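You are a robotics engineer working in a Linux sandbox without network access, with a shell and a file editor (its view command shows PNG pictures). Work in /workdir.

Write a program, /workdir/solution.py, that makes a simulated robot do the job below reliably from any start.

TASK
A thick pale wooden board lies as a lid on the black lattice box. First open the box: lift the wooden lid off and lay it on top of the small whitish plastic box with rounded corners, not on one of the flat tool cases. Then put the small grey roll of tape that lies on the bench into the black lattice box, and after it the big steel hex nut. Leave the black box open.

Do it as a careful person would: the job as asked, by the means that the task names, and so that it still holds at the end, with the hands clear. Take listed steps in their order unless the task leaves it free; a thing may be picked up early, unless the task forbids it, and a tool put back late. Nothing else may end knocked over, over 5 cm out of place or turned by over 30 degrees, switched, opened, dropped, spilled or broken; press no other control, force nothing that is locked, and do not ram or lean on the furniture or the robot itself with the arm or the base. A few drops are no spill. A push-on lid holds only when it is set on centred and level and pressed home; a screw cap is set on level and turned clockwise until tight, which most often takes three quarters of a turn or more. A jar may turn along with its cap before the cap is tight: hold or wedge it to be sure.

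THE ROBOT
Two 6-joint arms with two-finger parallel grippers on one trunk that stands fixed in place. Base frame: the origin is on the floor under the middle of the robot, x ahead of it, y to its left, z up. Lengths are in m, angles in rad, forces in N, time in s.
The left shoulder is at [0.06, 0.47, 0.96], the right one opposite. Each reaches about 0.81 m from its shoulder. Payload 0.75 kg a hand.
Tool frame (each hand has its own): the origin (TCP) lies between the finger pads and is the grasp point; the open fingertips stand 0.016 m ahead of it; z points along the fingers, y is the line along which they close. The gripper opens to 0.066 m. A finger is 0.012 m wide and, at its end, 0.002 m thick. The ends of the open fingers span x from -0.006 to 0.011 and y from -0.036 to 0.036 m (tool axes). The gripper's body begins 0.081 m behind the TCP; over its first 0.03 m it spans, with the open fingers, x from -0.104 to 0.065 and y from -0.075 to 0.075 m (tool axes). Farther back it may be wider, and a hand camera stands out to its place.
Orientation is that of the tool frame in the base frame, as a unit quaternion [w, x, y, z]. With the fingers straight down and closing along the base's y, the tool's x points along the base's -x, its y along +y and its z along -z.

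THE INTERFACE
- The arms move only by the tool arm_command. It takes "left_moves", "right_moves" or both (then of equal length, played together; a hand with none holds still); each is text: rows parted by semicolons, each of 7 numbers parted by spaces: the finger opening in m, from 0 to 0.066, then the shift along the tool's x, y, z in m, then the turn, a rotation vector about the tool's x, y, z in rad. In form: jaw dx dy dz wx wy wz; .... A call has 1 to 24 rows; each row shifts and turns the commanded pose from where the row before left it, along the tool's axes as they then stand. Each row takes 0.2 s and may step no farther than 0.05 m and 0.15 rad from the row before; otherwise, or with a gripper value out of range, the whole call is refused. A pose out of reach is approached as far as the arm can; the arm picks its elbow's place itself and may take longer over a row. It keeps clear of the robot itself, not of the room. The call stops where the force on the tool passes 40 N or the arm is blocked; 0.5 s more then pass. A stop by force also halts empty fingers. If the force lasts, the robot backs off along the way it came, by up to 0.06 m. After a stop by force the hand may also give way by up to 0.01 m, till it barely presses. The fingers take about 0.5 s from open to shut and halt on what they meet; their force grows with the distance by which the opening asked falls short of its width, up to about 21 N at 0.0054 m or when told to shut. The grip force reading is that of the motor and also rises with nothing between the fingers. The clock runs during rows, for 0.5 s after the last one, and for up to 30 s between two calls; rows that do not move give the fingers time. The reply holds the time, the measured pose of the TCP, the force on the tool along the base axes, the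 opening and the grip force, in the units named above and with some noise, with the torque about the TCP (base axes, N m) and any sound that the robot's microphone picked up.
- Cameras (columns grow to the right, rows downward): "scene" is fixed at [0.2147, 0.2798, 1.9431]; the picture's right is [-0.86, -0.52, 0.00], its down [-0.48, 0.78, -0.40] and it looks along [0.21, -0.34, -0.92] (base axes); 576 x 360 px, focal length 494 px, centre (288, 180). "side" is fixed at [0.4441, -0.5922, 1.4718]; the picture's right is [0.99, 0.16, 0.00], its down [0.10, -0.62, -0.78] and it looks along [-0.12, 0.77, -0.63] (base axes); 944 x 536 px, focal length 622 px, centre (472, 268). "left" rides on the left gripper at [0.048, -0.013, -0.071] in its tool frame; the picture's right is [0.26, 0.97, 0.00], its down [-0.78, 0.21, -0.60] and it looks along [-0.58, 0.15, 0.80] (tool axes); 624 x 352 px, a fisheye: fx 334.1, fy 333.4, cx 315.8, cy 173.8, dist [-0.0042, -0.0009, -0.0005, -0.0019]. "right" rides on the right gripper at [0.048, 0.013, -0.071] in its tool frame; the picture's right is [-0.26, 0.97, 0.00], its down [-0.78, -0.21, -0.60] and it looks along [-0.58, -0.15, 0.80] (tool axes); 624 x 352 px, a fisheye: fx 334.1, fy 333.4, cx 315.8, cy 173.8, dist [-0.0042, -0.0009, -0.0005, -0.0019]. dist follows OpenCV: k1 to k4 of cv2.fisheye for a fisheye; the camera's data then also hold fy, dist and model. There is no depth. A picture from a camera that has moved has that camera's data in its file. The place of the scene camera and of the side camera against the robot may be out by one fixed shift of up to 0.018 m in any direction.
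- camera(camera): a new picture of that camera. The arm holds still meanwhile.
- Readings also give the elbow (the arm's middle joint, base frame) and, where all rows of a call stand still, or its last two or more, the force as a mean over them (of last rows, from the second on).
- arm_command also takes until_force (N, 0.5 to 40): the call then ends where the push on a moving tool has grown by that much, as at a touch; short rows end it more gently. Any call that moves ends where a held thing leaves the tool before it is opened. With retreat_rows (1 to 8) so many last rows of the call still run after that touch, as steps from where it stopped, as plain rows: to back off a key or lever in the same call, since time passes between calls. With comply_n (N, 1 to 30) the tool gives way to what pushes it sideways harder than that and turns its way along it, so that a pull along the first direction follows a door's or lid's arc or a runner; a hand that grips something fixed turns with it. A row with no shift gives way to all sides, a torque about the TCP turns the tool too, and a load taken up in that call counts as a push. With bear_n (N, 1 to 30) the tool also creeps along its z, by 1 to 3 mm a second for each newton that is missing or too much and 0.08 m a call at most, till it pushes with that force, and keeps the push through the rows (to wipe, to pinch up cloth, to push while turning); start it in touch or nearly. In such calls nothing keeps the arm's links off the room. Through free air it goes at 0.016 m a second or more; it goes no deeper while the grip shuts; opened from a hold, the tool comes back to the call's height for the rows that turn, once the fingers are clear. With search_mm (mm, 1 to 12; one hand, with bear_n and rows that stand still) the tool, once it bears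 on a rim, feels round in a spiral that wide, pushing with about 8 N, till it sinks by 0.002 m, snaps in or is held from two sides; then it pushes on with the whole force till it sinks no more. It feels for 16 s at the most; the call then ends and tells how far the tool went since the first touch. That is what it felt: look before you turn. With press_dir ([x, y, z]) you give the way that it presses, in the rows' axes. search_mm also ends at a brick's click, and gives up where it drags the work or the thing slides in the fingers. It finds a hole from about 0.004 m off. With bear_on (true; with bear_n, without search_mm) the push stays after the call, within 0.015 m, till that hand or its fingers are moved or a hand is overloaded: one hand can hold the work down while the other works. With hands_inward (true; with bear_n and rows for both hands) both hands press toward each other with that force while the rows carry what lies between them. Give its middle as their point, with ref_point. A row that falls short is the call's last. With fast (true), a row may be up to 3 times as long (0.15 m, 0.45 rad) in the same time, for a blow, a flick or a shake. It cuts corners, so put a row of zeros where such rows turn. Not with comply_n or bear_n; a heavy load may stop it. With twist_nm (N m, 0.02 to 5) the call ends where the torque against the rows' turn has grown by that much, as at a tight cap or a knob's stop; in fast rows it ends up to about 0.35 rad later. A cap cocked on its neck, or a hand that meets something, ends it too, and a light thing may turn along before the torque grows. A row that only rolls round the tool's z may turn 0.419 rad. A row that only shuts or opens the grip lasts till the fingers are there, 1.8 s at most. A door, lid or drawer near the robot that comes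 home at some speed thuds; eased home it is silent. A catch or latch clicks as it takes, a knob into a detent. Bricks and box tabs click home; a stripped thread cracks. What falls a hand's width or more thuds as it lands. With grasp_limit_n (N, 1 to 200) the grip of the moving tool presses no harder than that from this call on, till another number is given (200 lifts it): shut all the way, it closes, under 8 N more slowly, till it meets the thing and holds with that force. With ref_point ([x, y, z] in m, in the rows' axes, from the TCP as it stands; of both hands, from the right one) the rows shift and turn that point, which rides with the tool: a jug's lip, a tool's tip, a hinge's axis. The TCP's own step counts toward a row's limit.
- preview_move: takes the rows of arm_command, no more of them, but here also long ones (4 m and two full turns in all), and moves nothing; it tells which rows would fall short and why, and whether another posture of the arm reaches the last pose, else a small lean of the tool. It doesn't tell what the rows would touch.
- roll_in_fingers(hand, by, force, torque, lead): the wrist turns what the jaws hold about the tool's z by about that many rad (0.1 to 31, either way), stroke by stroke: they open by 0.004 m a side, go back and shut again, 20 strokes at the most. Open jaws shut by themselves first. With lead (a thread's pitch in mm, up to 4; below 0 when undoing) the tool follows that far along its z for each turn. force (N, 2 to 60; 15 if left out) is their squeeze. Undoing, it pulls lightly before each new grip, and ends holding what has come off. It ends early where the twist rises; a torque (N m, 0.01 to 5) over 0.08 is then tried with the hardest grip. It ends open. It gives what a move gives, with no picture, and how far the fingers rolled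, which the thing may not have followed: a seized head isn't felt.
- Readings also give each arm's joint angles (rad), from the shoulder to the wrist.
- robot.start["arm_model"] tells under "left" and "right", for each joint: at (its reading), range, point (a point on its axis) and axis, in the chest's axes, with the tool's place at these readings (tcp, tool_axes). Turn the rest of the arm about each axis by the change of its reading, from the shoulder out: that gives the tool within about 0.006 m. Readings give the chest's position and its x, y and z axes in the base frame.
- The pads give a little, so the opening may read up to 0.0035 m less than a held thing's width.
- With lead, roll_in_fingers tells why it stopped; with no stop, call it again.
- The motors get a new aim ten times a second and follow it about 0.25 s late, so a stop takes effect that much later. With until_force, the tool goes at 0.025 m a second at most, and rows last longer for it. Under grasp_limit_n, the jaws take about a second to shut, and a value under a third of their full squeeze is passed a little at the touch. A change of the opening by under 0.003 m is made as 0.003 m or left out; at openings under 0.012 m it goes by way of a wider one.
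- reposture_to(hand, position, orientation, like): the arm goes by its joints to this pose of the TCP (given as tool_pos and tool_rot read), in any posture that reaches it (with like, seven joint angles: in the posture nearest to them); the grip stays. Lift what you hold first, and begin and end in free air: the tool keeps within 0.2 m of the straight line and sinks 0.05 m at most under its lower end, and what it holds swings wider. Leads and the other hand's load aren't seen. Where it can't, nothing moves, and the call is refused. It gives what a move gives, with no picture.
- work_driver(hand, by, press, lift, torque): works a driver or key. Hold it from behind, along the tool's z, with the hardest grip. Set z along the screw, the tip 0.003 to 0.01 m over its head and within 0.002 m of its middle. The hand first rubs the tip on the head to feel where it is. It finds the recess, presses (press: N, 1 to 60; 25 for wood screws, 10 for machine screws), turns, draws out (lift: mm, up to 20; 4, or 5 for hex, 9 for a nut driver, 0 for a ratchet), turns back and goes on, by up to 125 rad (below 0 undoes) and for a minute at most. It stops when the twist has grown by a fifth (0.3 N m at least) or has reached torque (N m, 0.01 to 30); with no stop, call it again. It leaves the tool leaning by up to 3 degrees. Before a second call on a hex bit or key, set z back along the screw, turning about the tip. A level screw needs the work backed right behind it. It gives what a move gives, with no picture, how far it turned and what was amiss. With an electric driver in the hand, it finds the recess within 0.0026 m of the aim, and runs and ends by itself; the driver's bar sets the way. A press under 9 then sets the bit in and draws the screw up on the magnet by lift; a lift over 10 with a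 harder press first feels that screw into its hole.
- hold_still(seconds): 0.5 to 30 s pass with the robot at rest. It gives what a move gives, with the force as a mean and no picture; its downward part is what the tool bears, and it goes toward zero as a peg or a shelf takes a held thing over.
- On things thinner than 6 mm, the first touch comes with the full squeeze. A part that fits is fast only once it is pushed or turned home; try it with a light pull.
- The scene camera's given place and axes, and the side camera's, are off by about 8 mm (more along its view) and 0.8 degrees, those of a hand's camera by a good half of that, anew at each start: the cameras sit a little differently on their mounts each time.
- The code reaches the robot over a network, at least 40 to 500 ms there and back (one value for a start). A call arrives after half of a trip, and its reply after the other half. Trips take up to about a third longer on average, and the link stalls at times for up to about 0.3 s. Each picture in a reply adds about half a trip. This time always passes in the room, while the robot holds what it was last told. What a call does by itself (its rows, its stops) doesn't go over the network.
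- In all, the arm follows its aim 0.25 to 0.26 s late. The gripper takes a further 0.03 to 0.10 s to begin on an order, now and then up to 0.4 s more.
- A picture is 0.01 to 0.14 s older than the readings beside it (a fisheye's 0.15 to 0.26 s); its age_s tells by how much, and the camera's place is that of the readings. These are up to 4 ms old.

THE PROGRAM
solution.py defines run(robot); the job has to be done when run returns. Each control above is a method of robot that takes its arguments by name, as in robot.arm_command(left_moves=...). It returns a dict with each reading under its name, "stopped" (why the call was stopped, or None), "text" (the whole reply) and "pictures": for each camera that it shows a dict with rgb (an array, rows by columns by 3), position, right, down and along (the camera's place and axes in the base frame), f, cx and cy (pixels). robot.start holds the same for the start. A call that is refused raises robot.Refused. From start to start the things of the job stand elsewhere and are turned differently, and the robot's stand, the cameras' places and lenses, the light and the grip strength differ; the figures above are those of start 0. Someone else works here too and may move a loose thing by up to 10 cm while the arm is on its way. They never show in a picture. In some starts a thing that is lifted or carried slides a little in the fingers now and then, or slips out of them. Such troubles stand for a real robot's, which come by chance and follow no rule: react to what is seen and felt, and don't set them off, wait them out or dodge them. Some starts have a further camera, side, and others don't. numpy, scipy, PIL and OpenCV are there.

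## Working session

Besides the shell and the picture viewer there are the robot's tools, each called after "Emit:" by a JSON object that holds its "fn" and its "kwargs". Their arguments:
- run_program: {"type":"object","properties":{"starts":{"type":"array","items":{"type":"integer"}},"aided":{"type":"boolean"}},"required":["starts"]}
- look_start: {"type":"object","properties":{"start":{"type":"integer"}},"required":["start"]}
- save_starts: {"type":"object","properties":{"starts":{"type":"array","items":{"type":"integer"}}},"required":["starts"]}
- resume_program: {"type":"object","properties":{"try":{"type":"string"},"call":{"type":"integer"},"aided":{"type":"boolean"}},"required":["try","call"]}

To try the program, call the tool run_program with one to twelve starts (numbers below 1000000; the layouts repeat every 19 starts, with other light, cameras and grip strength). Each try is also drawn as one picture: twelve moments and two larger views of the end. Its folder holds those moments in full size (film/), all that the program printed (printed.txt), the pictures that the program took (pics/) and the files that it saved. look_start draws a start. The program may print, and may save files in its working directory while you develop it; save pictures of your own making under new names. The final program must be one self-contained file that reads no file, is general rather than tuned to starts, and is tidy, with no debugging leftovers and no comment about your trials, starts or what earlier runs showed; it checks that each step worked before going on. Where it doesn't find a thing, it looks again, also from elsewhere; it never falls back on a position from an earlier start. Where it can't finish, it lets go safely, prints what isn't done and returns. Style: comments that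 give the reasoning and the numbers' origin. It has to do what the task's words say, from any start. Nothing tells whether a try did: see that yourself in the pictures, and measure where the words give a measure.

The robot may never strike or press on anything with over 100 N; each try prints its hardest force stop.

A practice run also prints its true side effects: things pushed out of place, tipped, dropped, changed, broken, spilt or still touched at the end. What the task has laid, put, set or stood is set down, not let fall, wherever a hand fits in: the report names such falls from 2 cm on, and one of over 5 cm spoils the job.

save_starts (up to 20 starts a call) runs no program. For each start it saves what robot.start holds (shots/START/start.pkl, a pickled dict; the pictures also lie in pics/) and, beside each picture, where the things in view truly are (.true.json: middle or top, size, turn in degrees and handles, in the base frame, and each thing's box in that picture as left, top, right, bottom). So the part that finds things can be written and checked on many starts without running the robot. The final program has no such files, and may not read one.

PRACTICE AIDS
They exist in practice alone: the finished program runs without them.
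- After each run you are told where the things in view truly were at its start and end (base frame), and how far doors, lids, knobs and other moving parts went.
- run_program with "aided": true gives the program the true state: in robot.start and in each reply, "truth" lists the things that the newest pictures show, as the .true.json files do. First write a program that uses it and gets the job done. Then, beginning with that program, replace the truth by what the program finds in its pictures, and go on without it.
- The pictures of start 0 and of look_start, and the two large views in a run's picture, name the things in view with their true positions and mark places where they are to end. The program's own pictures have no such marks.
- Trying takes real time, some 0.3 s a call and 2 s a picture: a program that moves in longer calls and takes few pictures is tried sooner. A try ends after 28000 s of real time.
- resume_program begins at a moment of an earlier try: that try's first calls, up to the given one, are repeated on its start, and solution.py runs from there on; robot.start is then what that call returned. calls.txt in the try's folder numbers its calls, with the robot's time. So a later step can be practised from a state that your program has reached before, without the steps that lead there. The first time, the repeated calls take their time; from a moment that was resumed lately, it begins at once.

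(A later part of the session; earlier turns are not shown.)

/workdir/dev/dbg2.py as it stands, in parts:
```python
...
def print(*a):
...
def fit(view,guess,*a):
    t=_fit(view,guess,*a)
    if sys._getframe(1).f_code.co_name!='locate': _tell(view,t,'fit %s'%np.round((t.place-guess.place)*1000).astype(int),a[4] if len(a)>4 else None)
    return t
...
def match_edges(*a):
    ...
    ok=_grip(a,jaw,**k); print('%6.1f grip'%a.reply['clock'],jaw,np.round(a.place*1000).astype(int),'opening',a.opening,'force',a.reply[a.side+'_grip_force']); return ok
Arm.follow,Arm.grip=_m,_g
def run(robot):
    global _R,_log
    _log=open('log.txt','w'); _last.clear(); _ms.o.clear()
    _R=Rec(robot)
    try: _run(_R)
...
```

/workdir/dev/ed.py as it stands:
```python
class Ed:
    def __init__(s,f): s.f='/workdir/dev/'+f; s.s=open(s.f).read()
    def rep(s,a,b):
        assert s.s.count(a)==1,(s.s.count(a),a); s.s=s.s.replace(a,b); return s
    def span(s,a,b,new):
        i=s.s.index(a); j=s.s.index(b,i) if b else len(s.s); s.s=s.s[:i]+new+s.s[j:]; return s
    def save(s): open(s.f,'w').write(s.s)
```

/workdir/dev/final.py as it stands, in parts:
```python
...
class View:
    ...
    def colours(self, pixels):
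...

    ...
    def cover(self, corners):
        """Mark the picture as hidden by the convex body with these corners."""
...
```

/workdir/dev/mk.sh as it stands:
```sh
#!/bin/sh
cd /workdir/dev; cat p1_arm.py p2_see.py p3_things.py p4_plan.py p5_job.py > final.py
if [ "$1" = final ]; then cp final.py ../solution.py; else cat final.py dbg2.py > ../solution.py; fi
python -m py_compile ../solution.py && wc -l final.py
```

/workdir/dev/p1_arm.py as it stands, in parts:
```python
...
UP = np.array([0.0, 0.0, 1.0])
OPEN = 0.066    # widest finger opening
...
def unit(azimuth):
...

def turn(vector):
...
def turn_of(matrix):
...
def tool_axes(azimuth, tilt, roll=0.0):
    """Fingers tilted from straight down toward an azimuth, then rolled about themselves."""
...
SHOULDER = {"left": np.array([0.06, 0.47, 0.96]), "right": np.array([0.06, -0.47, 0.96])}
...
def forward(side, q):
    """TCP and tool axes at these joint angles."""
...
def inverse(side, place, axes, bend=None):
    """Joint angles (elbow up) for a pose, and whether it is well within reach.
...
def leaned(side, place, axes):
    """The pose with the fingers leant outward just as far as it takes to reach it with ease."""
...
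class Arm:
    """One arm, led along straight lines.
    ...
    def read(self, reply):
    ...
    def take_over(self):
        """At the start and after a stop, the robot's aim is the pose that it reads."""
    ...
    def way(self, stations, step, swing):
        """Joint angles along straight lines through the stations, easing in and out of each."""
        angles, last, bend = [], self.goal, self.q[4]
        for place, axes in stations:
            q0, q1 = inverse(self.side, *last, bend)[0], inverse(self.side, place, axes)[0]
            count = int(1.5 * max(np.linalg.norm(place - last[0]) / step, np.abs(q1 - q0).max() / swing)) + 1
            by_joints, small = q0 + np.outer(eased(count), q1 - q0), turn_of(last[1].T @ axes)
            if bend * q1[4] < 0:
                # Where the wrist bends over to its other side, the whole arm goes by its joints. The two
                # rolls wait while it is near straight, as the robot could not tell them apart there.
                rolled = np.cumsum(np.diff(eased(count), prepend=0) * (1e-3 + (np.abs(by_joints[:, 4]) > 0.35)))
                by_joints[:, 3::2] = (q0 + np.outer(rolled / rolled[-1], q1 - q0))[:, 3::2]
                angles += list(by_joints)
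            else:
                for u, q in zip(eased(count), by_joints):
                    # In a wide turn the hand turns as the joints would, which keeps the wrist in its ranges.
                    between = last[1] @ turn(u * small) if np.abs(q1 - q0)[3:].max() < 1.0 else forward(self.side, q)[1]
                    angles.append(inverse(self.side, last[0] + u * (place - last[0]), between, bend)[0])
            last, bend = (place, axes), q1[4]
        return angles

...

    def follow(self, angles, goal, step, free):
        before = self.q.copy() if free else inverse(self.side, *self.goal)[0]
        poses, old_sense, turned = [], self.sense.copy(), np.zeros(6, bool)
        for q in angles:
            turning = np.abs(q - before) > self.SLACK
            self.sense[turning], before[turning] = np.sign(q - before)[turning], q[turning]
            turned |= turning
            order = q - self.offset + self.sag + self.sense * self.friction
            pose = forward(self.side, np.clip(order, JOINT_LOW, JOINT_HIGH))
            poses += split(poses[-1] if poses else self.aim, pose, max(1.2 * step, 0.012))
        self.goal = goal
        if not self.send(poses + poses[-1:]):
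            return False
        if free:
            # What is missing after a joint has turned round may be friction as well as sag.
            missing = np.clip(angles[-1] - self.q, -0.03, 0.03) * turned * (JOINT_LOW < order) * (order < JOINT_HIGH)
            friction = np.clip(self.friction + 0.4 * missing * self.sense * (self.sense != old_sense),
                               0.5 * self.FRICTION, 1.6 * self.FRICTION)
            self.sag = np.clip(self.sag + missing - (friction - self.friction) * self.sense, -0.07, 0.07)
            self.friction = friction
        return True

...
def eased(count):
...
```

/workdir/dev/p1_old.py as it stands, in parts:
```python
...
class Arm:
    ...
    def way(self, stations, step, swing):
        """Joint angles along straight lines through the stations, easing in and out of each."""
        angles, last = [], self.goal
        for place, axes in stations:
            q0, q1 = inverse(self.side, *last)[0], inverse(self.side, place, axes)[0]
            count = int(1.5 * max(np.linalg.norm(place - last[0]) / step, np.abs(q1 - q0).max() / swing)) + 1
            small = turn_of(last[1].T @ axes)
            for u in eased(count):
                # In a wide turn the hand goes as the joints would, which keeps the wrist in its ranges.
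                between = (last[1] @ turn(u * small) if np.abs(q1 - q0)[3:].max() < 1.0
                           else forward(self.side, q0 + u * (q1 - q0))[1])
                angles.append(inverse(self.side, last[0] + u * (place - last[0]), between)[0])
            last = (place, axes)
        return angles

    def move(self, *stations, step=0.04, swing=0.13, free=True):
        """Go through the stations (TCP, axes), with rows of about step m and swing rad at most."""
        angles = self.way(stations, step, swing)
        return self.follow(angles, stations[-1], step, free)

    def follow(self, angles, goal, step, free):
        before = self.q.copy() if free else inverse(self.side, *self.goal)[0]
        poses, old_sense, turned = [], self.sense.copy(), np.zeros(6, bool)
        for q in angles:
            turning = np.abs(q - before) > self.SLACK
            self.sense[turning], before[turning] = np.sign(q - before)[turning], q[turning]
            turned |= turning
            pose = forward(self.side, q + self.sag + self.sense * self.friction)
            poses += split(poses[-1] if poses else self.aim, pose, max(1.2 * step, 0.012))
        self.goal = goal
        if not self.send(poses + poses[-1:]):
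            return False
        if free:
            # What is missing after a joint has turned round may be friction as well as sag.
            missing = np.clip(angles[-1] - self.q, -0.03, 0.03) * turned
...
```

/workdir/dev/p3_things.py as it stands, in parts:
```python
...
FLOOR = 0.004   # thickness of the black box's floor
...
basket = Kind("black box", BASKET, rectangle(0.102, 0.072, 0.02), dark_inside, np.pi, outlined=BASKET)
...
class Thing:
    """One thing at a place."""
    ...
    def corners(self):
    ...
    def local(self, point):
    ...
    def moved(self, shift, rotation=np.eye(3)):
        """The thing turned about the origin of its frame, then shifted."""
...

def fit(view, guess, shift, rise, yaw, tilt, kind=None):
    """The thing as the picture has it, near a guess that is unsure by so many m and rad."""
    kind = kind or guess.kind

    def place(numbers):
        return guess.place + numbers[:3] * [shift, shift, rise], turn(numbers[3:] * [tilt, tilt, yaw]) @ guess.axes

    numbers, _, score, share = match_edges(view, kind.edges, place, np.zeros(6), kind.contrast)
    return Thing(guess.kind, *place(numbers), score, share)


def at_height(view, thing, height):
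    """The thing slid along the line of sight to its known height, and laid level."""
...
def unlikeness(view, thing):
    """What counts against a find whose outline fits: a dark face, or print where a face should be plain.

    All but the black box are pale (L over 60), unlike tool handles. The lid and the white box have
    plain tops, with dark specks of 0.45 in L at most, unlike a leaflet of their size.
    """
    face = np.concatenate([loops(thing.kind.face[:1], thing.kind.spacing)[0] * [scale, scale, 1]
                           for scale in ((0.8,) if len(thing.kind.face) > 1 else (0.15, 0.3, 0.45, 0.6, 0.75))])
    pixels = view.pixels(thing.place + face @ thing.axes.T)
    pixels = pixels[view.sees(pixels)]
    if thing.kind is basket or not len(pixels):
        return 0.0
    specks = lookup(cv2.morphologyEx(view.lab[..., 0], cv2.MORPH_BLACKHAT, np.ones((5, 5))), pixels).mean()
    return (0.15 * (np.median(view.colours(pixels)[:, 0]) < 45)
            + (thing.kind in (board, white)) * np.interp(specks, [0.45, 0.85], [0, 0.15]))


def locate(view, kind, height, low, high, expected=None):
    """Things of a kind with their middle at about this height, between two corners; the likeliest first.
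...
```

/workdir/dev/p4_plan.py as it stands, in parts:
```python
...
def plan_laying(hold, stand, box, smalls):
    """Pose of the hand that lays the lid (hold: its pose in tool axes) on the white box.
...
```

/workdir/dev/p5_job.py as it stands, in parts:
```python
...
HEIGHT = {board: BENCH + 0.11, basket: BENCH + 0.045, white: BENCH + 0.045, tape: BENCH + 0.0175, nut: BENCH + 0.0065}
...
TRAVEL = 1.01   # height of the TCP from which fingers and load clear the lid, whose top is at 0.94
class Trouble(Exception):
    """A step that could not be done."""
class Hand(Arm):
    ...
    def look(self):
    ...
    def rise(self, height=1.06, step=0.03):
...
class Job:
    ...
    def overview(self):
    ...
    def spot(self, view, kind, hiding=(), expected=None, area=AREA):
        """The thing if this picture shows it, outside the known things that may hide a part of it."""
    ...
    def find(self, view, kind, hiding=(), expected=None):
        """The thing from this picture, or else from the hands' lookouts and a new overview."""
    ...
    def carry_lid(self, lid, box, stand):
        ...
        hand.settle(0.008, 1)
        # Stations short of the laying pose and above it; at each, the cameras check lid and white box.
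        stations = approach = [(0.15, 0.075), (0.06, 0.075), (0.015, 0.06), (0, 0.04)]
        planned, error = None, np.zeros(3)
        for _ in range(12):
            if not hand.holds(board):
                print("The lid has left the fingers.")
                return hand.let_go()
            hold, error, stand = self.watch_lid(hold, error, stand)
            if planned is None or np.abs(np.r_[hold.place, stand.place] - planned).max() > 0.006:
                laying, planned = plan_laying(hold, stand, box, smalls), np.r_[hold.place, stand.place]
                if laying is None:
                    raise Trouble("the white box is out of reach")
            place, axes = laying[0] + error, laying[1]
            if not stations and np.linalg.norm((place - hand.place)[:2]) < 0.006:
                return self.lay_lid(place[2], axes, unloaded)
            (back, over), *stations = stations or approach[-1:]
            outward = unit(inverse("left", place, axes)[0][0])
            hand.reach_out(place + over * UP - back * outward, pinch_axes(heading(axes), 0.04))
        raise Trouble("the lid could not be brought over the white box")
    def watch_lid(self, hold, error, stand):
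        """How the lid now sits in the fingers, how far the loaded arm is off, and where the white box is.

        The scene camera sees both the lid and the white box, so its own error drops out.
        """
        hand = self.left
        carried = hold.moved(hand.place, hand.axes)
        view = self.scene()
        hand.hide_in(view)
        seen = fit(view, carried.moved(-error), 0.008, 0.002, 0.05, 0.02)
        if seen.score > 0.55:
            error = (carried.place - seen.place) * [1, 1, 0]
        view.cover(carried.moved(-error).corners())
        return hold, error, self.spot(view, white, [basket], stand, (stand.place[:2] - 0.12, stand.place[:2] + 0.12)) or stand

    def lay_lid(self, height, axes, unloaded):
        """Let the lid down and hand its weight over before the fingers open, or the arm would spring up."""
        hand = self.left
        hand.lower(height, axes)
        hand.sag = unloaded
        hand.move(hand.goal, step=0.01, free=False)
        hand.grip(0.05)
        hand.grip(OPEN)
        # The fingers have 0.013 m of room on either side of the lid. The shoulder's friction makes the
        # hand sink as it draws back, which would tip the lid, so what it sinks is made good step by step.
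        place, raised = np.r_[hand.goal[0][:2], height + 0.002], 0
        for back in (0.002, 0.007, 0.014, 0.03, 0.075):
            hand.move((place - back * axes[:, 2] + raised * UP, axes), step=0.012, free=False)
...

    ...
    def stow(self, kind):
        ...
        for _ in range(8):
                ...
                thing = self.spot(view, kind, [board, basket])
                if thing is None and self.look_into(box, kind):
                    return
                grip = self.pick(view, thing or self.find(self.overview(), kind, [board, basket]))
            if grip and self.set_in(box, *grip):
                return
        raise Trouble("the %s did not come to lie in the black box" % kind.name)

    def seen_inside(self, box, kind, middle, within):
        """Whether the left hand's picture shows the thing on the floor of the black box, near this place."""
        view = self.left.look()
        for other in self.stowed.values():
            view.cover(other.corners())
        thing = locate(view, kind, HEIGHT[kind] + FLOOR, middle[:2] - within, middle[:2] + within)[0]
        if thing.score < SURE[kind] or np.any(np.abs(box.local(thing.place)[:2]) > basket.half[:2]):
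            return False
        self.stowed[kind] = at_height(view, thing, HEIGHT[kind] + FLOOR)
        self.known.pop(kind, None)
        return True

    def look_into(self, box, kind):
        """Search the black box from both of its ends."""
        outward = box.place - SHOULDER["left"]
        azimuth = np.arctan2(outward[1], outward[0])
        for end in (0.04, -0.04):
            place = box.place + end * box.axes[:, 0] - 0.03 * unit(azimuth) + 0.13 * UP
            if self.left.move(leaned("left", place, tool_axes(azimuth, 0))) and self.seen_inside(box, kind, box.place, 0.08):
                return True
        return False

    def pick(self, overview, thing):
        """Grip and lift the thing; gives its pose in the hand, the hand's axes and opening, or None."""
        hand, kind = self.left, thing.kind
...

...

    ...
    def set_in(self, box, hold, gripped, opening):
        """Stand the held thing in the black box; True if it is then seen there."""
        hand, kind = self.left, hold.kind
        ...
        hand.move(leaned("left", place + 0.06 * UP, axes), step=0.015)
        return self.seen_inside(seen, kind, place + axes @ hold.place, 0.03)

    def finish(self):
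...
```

```bash
cd /workdir/dev; cp p1_arm.py p1_old.py; cp p5_job.py p5_old.py; cat > e7.py <<'EOF'
from ed import Ed
a=Ed('p1_arm.py')
a.span('''        angles, last, bend = [], self.goal, self.q[4]''','''    def follow(self''','''        angles, last = [], self.goal
        for place, axes in stations:
            q0, q1 = inverse(self.side, *last, self.q[4])[0], inverse(self.side, place, axes, self.q[4])[0]
            count = int(1.5 * max(np.linalg.norm(place - last[0]) / step, np.abs(q1 - q0).max() / swing)) + 1
            small = turn_of(last[1].T @ axes)
            for u in eased(count):
                # In a wide turn the hand turns as the joints would, which keeps the wrist in its ranges.
                between = (last[1] @ turn(u * small) if np.abs(q1 - q0)[3:].max() < 1.0
                           else forward(self.side, q0 + u * (q1 - q0))[1])
                angles.append(inverse(self.side, last[0] + u * (place - last[0]), between, self.q[4])[0])
            last = place, axes
        return angles

    def move(self, *stations, step=0.04, swing=0.13, free=True):
        """Go through the stations (TCP, axes), with rows of about step m and swing rad at most."""
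        if inverse(self.side, *stations[0])[0][4] * self.q[4] < 0:
            self.reposture(*stations[0])
        return self.follow(self.way(stations, step, swing), stations[-1], step, free)

    def reposture(self, place, axes):
        """Go by the joints to a pose for which the wrist bends to its other side; rows cannot pass there."""
        order = inverse(self.side, place, axes)[0] - self.offset + self.sag
        aim = forward(self.side, order)
        # The robot counts a seventh, locked joint, and the left arm's waist and rolls the other way round.
        like = np.insert(order * ([-1, 1, 1, -1, 1, -1] if self.side == "left" else 1), 2, 0)
        self.read(self.robot.reposture_to(hand=self.side, position=aim[0].tolist(), like=like.tolist(),
                                          orientation=np.roll(Rotation.from_matrix(aim[1]).as_quat(), 1).tolist()))
        self.take_over()
        if not self.reply["stopped"]:
            self.aim = aim

''')
a.save()

t=Ed('p3_things.py')
t.rep("def fit(view, guess, shift, rise, yaw, tilt, kind=None):","def fit(view, guess, shift, rise, yaw, tilt, pivot=None):")
t.span('''    """The thing as the picture has it, near a guess''','''    return Thing(guess.kind, *place(numbers)''','''    """The thing as the picture has it, near a guess that is unsure by so many m and rad (about a pivot)."""
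    pivot = guess.place if pivot is None else pivot

    def place(numbers):
        turned = turn(numbers[3:] * [tilt, tilt, yaw])
        return pivot + turned @ (guess.place - pivot) + numbers[:3] * [shift, shift, rise], turned @ guess.axes

    numbers, _, score, share = match_edges(view, guess.kind.edges, place, np.zeros(6), guess.kind.contrast)
''')
t.span('''    """What counts against a find''','''    face = np.conc''','''    """What counts against a find whose outline fits: the wrong colour, or print on a plain face.

    All but the black box are pale (L over 60), and all but the lid grey (chroma under 8), unlike
    the bench and tool handles. The lid and the white box have plain tops, with dark specks of
    0.45 in L at most, unlike a leaflet of their size.
    """
''')
t.rep('''    return (0.15 * (np.median(view.colours(pixels)[:, 0]) < 45)
''','''    colour = np.median(view.colours(pixels), axis=0)
    return (0.15 * (colour[0] < 45 or (thing.kind is not board and np.hypot(*colour[1:]) > 11))
''')
t.save()

j=Ed('p5_job.py')
j.rep('''        seen = fit(view, carried.moved(-error), 0.008, 0.002, 0.05, 0.02)
''','''        # The lid may sag in the fingers by up to 10 degrees.
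        seen = fit(view, carried.moved(-error), 0.008, 0.002, 0.05, 0.06, hand.place - error)
''')
j.rep("        return hold, error, self.spot(view, white","        return error, self.spot(view, white")
j.rep("hold, error, stand = self.watch_lid","error, stand = self.watch_lid")
j.rep("view.cover(carried.moved(-error).corners())","view.cover((seen if seen.score > 0.55 else carried.moved(-error)).corners())")
j.rep('''            if planned is None or np.abs(np.r_[hold.place, stand.place] - planned).max() > 0.006:
                laying, planned = plan_laying(hold, stand, box, smalls), np.r_[hold.place, stand.place]
''','''            if planned is None or np.linalg.norm(stand.place - planned.place) > 0.006:
                laying, planned = plan_laying(hold, stand, box, smalls), stand
''')
j.rep('"""How the lid now sits in the fingers, how far the loaded arm is off, and where','"""How far the carried lid is off the place that the arm reads for it, and where')
j.rep('''        hand.move(hand.goal, step=0.01, free=False)
        hand.grip(0.05)
''','''        hand.move(hand.goal, step=0.01, free=False)
        # That has pressed the lid down; with the shoulder set to rise, the opened hand stays where it is.
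        hand.sense[1:3] = -1, 0
        hand.move(hand.goal, step=0.01, free=False)
        hand.grip(0.05)
''')
j.span('''                if thing is None and self.look_into(box, kind):''','''    def pick(''','''                if thing is None and self.look_into(box, kind):
                    return
                grip = self.pick(view, thing or self.find(self.overview(), kind, [board, basket]))
            if grip and self.set_in(box, *grip) and self.look_into(box, kind):
                return
        raise Trouble("the %s did not come to lie in the black box" % kind.name)

    def look_into(self, box, kind):
        """Whether the left hand, from above either end of the black box, sees the thing on its floor."""
        hand = self.left
        outward = box.place - SHOULDER["left"]
        azimuth = np.arctan2(outward[1], outward[0])
        hand.rise(TRAVEL)
        hand.jaw = OPEN
        for end in (0, 0.05, -0.05):
            # The camera looks outward, about 0.07 m past the fingertips at this height.
            place = box.place + end * box.axes[:, 0] - 0.07 * unit(azimuth) + 0.15 * UP
            hand.move(leaned("left", place, tool_axes(azimuth, 0)))
            view = hand.look()
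            for other in self.stowed.values():
                view.cover(other.corners())
            for thing in locate(view, kind, HEIGHT[kind] + FLOOR, box.place[:2] - 0.1, box.place[:2] + 0.1):
                # The box's dark floor and lattice score 0.3 at most.
                if (thing.score - unlikeness(view, thing) > 0.42
                        and np.all(np.abs(box.local(thing.place)[:2]) < basket.half[:2])):
                    self.stowed[kind] = at_height(view, thing, HEIGHT[kind] + FLOOR)
                    self.known.pop(kind, None)
                    return True
        return False

''')
j.rep("        return self.seen_inside(seen, kind, place + axes @ hold.place, 0.03)\n","        return True\n")
j.rep('"""Stand the held thing in the black box; True if it is then seen there."""','"""Stand the held thing in the black box; False if the hand did not get that far."""')
j.save()
d=Ed('dbg2.py')
d.rep(",a[4] if len(a)>4 else None)",")")
d.rep("Arm.follow,Arm.grip=_m,_g","""Arm.follow,Arm.grip=_m,_g
_rp=Arm.reposture
def _r(a,*p):
    _rp(a,*p); print('%6.1f reposture'%a.reply['clock'],'err',np.round((a.place-p[0])*1000).astype(int),'q',a.q.round(2),a.reply['stopped'])
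Arm.reposture=_r""")
d.save()
EOF
python e7.py; ./mk.sh
```

```text
1329 final.py
```

Emit:
{"fn": "run_program", "kwargs": {"starts": [1,3,5,8,9,11], "aided": true}}

```text
start 1: the program ran to its end; ended at 234 s after 111 calls; force stops 0; side effects: none; picture: runs/029_start1/film.png
truly, at the start (base frame, m): shelf board middle [0.496, 0.167, 0.92], turned 89.0 degrees; screw assortment box middle [0.408, -0.162, 0.855], turned -176.0 degrees; tape roll middle [0.34, 0.05, 0.827], turned 0.0 degrees; plastic basket middle [0.496, 0.167, 0.855], turned -1.0 degrees; hex nut middle [0.269, 0.086, 0.816], turned 119.0 degrees; screwdriver middle [0.284, -0.161, 0.821], turned 80.0 degrees; bundled rag middle [0.309, -0.03, 0.827], turned 0.0 degrees; pump guide sheet middle [0.301, 0.264, 0.81], its own corners [[0.246, 0.17, 0.81], [0.366, 0.177, 0.81], [0.355, 0.357, 0.81], [0.235, 0.35, 0.811]], 100% lying open; cardboard box middle [0.385, -0.4, 0.91], turned 2.0 degrees; hex bolt middle [0.298, 0.392, 0.817], turned 30.0 degrees; work glove middle [0.499, 0.328, 0.824], turned 92.0 degrees; heater guide sheet middle [0.67, -0.12, 0.97], its own corners [[0.769, -0.212, 0.97], [0.781, -0.043, 0.97], [0.571, -0.028, 0.97], [0.559, -0.197, 0.97]], 100% lying open; work glove middle [0.377, 0.533, 0.852], turned 100.0 degrees; cardboard box middle [0.67, -0.12, 0.89], turned 0.0 degrees
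truly, at the end (base frame, m): shelf board middle [0.405, -0.168, 0.92], turned 1.0 degrees; screw assortment box middle [0.415, -0.188, 0.855], turned -179.0 degrees; tape roll middle [0.533, 0.184, 0.831], turned 17.0 degrees; plastic basket middle [0.493, 0.175, 0.855], turned -4.0 degrees; hex nut middle [0.469, 0.175, 0.82], turned -93.0 degrees; cardboard box middle [0.385, -0.4, 0.91], turned 2.0 degrees; work glove middle [0.377, 0.533, 0.852], turned 100.0 degrees; shopping bag middle [0.46, -0.655, 0.974]; work glove middle [0.358, 0.528, 0.824], turned 70.0 degrees; hex bolt middle [0.298, 0.392, 0.817], turned 30.0 degrees; bundled rain hat middle [0.452, 0.762, 0.856], turned 20.0 degrees; box middle [0.34, -0.835, 0.852], turned 6.0 degrees; pump guide sheet middle [0.301, 0.264, 0.81], its own corners [[0.246, 0.17, 0.81], [0.366, 0.177, 0.81], [0.355, 0.357, 0.81], [0.235, 0.35, 0.811]], 100% lying open
truly, parts that move: plumbing cupboard door turns from 0 (shut) to 110 (open) degrees: 0 at the start, 0 to 0 on the way, 0 at the end
Done: the lid lies on the white box, the tape and the nut in the black box.

start 3: the program ran to its end; ended at 231 s after 111 calls; force stops 0; side effects: none; picture: runs/029_start3/film.png
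truly, at the start (base frame, m): shelf board middle [0.481, 0.127, 0.92], turned -168.0 degrees; screw assortment box middle [0.458, -0.156, 0.855], turned -107.0 degrees; tape roll middle [0.34, 0.05, 0.827], turned 0.0 degrees; plastic basket middle [0.481, 0.127, 0.855], turned 102.0 degrees; hex nut middle [0.329, 0.154, 0.816], turned 177.0 degrees; screwdriver middle [0.284, -0.161, 0.821], turned 80.0 degrees; bundled rag middle [0.309, -0.03, 0.827], turned 0.0 degrees; pump guide sheet middle [0.301, 0.264, 0.81], its own corners [[0.246, 0.17, 0.81], [0.366, 0.177, 0.81], [0.355, 0.357, 0.81], [0.235, 0.35, 0.811]], 100% lying open; hex bolt middle [0.298, 0.392, 0.817], turned 30.0 degrees; cardboard box middle [0.385, -0.4, 0.91], turned 2.0 degrees; work glove middle [0.499, 0.328, 0.824], turned 92.0 degrees; heater guide sheet middle [0.67, -0.12, 0.97], its own corners [[0.769, -0.212, 0.97], [0.781, -0.043, 0.97], [0.571, -0.028, 0.97], [0.559, -0.197, 0.97]], 100% lying open; work glove middle [0.377, 0.533, 0.852], turned 100.0 degrees; work glove middle [0.358, 0.528, 0.824], turned 70.0 degrees; cardboard box middle [0.67, -0.12, 0.89], turned 0.0 degrees
truly, at the end (base frame, m): shelf board middle [0.44, -0.15, 0.92], turned -173.0 degrees; screw assortment box middle [0.458, -0.156, 0.855], turned -107.0 degrees; tape roll middle [0.487, 0.167, 0.831], turned 79.0 degrees; plastic basket middle [0.481, 0.128, 0.855], turned 102.0 degrees; hex nut middle [0.485, 0.102, 0.82], turned 133.0 degrees; cardboard box middle [0.385, -0.4, 0.91], turned 2.0 degrees; work glove middle [0.377, 0.533, 0.852], turned 100.0 degrees; work glove middle [0.358, 0.528, 0.824], turned 70.0 degrees; shopping bag middle [0.46, -0.655, 0.974]; hex bolt middle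 [0.298, 0.392, 0.817], turned 30.0 degrees; bundled rain hat middle [0.452, 0.762, 0.856], turned 20.0 degrees; box middle [0.34, -0.835, 0.852], turned 6.0 degrees; pump guide sheet middle [0.301, 0.264, 0.81], its own corners [[0.246, 0.17, 0.81], [0.366, 0.177, 0.81], [0.355, 0.357, 0.81], [0.235, 0.35, 0.811]], 100% lying open
Done: the lid lies on the white box, the tape and the nut in the black box.

start 5: the program ran to its end; ended at 233 s after 111 calls; force stops 0; side effects: none; picture: runs/029_start5/film.png
truly, at the start (base frame, m): shelf board middle [0.52, 0.18, 0.92], turned 90.0 degrees; screw assortment box middle [0.513, 0.002, 0.855], turned 108.0 degrees; tape roll middle [0.39, 0.05, 0.827], turned 0.0 degrees; plastic basket middle [0.52, 0.18, 0.855], turned 0.0 degrees; hex nut middle [0.328, 0.079, 0.816], turned 27.0 degrees; bundled rag middle [0.359, -0.03, 0.827], turned 0.0 degrees; pump guide sheet middle [0.351, 0.264, 0.81], its own corners [[0.296, 0.17, 0.81], [0.416, 0.177, 0.81], [0.405, 0.357, 0.81], [0.285, 0.35, 0.811]], 100% lying open; screwdriver middle [0.334, -0.161, 0.821], turned 80.0 degrees; hex bolt middle [0.348, 0.392, 0.817], turned 30.0 degrees; work glove middle [0.549, 0.328, 0.824], turned 92.0 degrees; work glove middle [0.427, 0.533, 0.852], turned 100.0 degrees; work glove middle [0.408, 0.528, 0.824], turned 70.0 degrees; cardboard box middle [0.435, -0.4, 0.91], turned 2.0 degrees; heater guide sheet middle [0.72, -0.12, 0.97], its own corners [[0.819, -0.212, 0.97], [0.831, -0.043, 0.97], [0.621, -0.028, 0.97], [0.609, -0.197, 0.97]], 100% lying open
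truly, at the end (base frame, m): shelf board middle [0.496, 0.0, 0.92], turned 87.0 degrees; screw assortment box middle [0.513, 0.002, 0.855], turned 108.0 degrees; tape roll middle [0.471, 0.208, 0.831], turned -138.0 degrees; plastic basket middle [0.518, 0.181, 0.855], turned 0.0 degrees; hex nut middle [0.553, 0.178, 0.82], turned -9.0 degrees; cardboard box middle [0.435, -0.4, 0.91], turned 2.0 degrees; work glove middle [0.427, 0.533, 0.852], turned 100.0 degrees; work glove middle [0.408, 0.528, 0.824], turned 70.0 degrees; shopping bag middle [0.51, -0.655, 0.974]; hex bolt middle [0.348, 0.392, 0.817], turned 30.0 degrees; bundled rain hat middle [0.502, 0.762, 0.856], turned 20.0 degrees
truly, parts that move: plumbing cupboard door turns from 0 (shut) to 110 (open) degrees: 0 at the start, 0 to 0 on the way, 0 at the end
Done: the lid lies on the white box, the tape and the nut in the black box.

start 8: the program ran to its end; ended at 269 s after 124 calls; force stops 0; side effects: none; picture: runs/029_start8/film.png
truly, at the start (base frame, m): shelf board middle [0.517, 0.082, 0.92], turned 173.0 degrees; screw assortment box middle [0.471, -0.209, 0.855], turned 28.0 degrees; tape roll middle [0.39, 0.0, 0.827], turned 0.0 degrees; plastic basket middle [0.517, 0.082, 0.855], turned 83.0 degrees; hex nut middle [0.305, -0.003, 0.816], turned -96.0 degrees; screwdriver middle [0.334, -0.211, 0.821], turned 80.0 degrees; bundled rag middle [0.359, -0.08, 0.827], turned 0.0 degrees; bundled rain hat middle [0.502, 0.712, 0.856], turned 20.0 degrees; work glove middle [0.427, 0.483, 0.852], turned 100.0 degrees; work glove middle [0.408, 0.478, 0.824], turned 70.0 degrees; cardboard box middle [0.435, -0.45, 0.91], turned 2.0 degrees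; parts list sheet middle [0.42, 0.97, 0.81], its own corners [[0.327, 0.835, 0.81], [0.527, 0.845, 0.81], [0.513, 1.105, 0.81], [0.313, 1.095, 0.81]], 100% lying open; heater guide sheet middle [0.72, -0.17, 0.97], its own corners [[0.819, -0.262, 0.97], [0.831, -0.093, 0.97], [0.621, -0.078, 0.97], [0.609, -0.247, 0.97]], 100% lying open; bottle middle [0.67, 0.83, 0.875], turned 0.0 degrees; box middle [0.61, 0.99, 0.89], turned 5.0 degrees; cardboard box middle [0.72, -0.17, 0.89], turned 0.0 degrees
truly, at the end (base frame, m): shelf board middle [0.451, -0.195, 0.92], turned 178.0 degrees; screw assortment box middle [0.471, -0.209, 0.855], turned 28.0 degrees; tape roll middle [0.515, 0.13, 0.831], turned 128.0 degrees; plastic basket middle [0.515, 0.088, 0.855], turned 82.0 degrees; hex nut middle [0.498, 0.042, 0.82], turned 80.0 degrees; cardboard box middle [0.435, -0.45, 0.91], turned 2.0 degrees; work glove middle [0.427, 0.483, 0.852], turned 100.0 degrees; work glove middle [0.408, 0.478, 0.824], turned 70.0 degrees; hex bolt middle [0.348, 0.342, 0.817], turned 30.0 degrees; shopping bag middle [0.51, -0.705, 0.974]; bundled rain hat middle [0.502, 0.712, 0.856], turned 20.0 degrees
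truly, parts that move: plumbing cupboard door turns from 0 (shut) to 110 (open) degrees: 0 at the start, 0 to 0 on the way, 0 at the end
Done: the lid lies on the white box, the tape and the nut in the black box.

start 9: the program ran to its end; ended at 404 s after 162 calls; force stops 2, the hardest at 40 N; side effects: none; picture: runs/029_start9/film.png
truly, at the start (base frame, m): shelf board middle [0.52, 0.18, 0.92], turned 90.0 degrees; screw assortment box middle [0.5, 0.009, 0.855], turned 83.0 degrees; tape roll middle [0.39, 0.05, 0.827], turned 0.0 degrees; plastic basket middle [0.52, 0.18, 0.855], turned 0.0 degrees; hex nut middle [0.306, 0.077, 0.816], turned 28.0 degrees; bundled rag middle [0.359, -0.03, 0.827], turned 0.0 degrees; screwdriver middle [0.334, -0.161, 0.821], turned 80.0 degrees; pump guide sheet middle [0.351, 0.264, 0.81], its own corners [[0.296, 0.17, 0.81], [0.416, 0.177, 0.81], [0.405, 0.357, 0.81], [0.285, 0.35, 0.811]], 100% lying open; hex bolt middle [0.348, 0.392, 0.817], turned 30.0 degrees; work glove middle [0.549, 0.328, 0.824], turned 92.0 degrees; cardboard box middle [0.435, -0.4, 0.91], turned 2.0 degrees; work glove middle [0.427, 0.533, 0.852], turned 100.0 degrees; work glove middle [0.408, 0.528, 0.824], turned 70.0 degrees
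truly, at the end (base frame, m): shelf board middle [0.471, 0.006, 0.92], turned 93.0 degrees; screw assortment box middle [0.499, 0.01, 0.855], turned 82.0 degrees; tape roll middle [0.406, 0.063, 0.827], turned 1.0 degrees; plastic basket middle [0.519, 0.18, 0.855], turned 0.0 degrees; hex nut middle [0.306, 0.077, 0.816], turned 28.0 degrees; work glove middle [0.427, 0.533, 0.852], turned 100.0 degrees; cardboard box middle [0.435, -0.4, 0.91], turned 2.0 degrees; work glove middle [0.408, 0.528, 0.824], turned 70.0 degrees; shopping bag middle [0.51, -0.655, 0.974]; hex bolt middle [0.348, 0.392, 0.817], turned 30.0 degrees; bundled rain hat middle [0.502, 0.762, 0.856], turned 20.0 degrees
left arm stopped: stopped in row 3 (left hand): the force on the tool passed its limit at 40 N (the readings are from after the stop); the commanded pose is now the measured one
left arm stopped: stopped in row 3 (left hand): the force on the tool passed its limit at 40 N (the readings are from after the stop); the commanded pose is now the measured one
Not done: the tape is not to be seen

start 11: the program ran to its end; ended at 363 s after 162 calls; force stops 3, the hardest at 45 N; side effects: none; picture: runs/029_start11/film.png
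truly, at the start (base frame, m): shelf board middle [0.52, 0.18, 0.92], turned 90.0 degrees; screw assortment box middle [0.494, -0.009, 0.855], turned -84.0 degrees; tape roll middle [0.39, 0.05, 0.827], turned 0.0 degrees; plastic basket middle [0.52, 0.18, 0.855], turned 0.0 degrees; hex nut middle [0.318, 0.06, 0.816], turned -70.0 degrees; bundled rag middle [0.359, -0.03, 0.827], turned 0.0 degrees; screwdriver middle [0.334, -0.161, 0.821], turned 80.0 degrees; pump guide sheet middle [0.351, 0.264, 0.81], its own corners [[0.296, 0.17, 0.81], [0.416, 0.177, 0.81], [0.405, 0.357, 0.81], [0.285, 0.35, 0.811]], 100% lying open; hex bolt middle [0.348, 0.392, 0.817], turned 30.0 degrees; work glove middle [0.549, 0.328, 0.824], turned 92.0 degrees; work glove middle [0.427, 0.533, 0.852], turned 100.0 degrees; work glove middle [0.408, 0.528, 0.824], turned 70.0 degrees; cardboard box middle [0.435, -0.4, 0.91], turned 2.0 degrees
truly, at the end (base frame, m): shelf board middle [0.476, -0.01, 0.92], turned 85.0 degrees; screw assortment box middle [0.494, -0.009, 0.855], turned -85.0 degrees; tape roll middle [0.473, 0.186, 0.831], turned -116.0 degrees; plastic basket middle [0.519, 0.18, 0.855], turned 0.0 degrees; hex nut middle [0.53, 0.18, 0.82], turned 89.0 degrees; work glove middle [0.427, 0.533, 0.852], turned 100.0 degrees; cardboard box middle [0.435, -0.4, 0.91], turned 2.0 degrees; work glove middle [0.408, 0.528, 0.824], turned 70.0 degrees; shopping bag middle [0.51, -0.655, 0.974]; hex bolt middle [0.348, 0.392, 0.817], turned 30.0 degrees; bundled rain hat middle [0.502, 0.762, 0.856], turned 20.0 degrees
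truly, parts that move: plumbing cupboard door turns from 0 (shut) to 110 (open) degrees: 0 at the start, 0 to 0 on the way, 0 at the end
left arm stopped: stopped in row 3 (left hand): the force on the tool passed its limit at 43 N (the readings are from after the stop); the commanded pose is now the measured one
left arm stopped: stopped in row 3 (left hand): the force on the tool passed its limit at 45 N (the readings are from after the stop); the commanded pose is now the measured one
left arm stopped: stopped in row 3 (left hand): the force on the tool passed its limit at 42 N (the readings are from after the stop); the commanded pose is now the measured one
Done: the lid lies on the white box, the tape and the nut in the black box.
```

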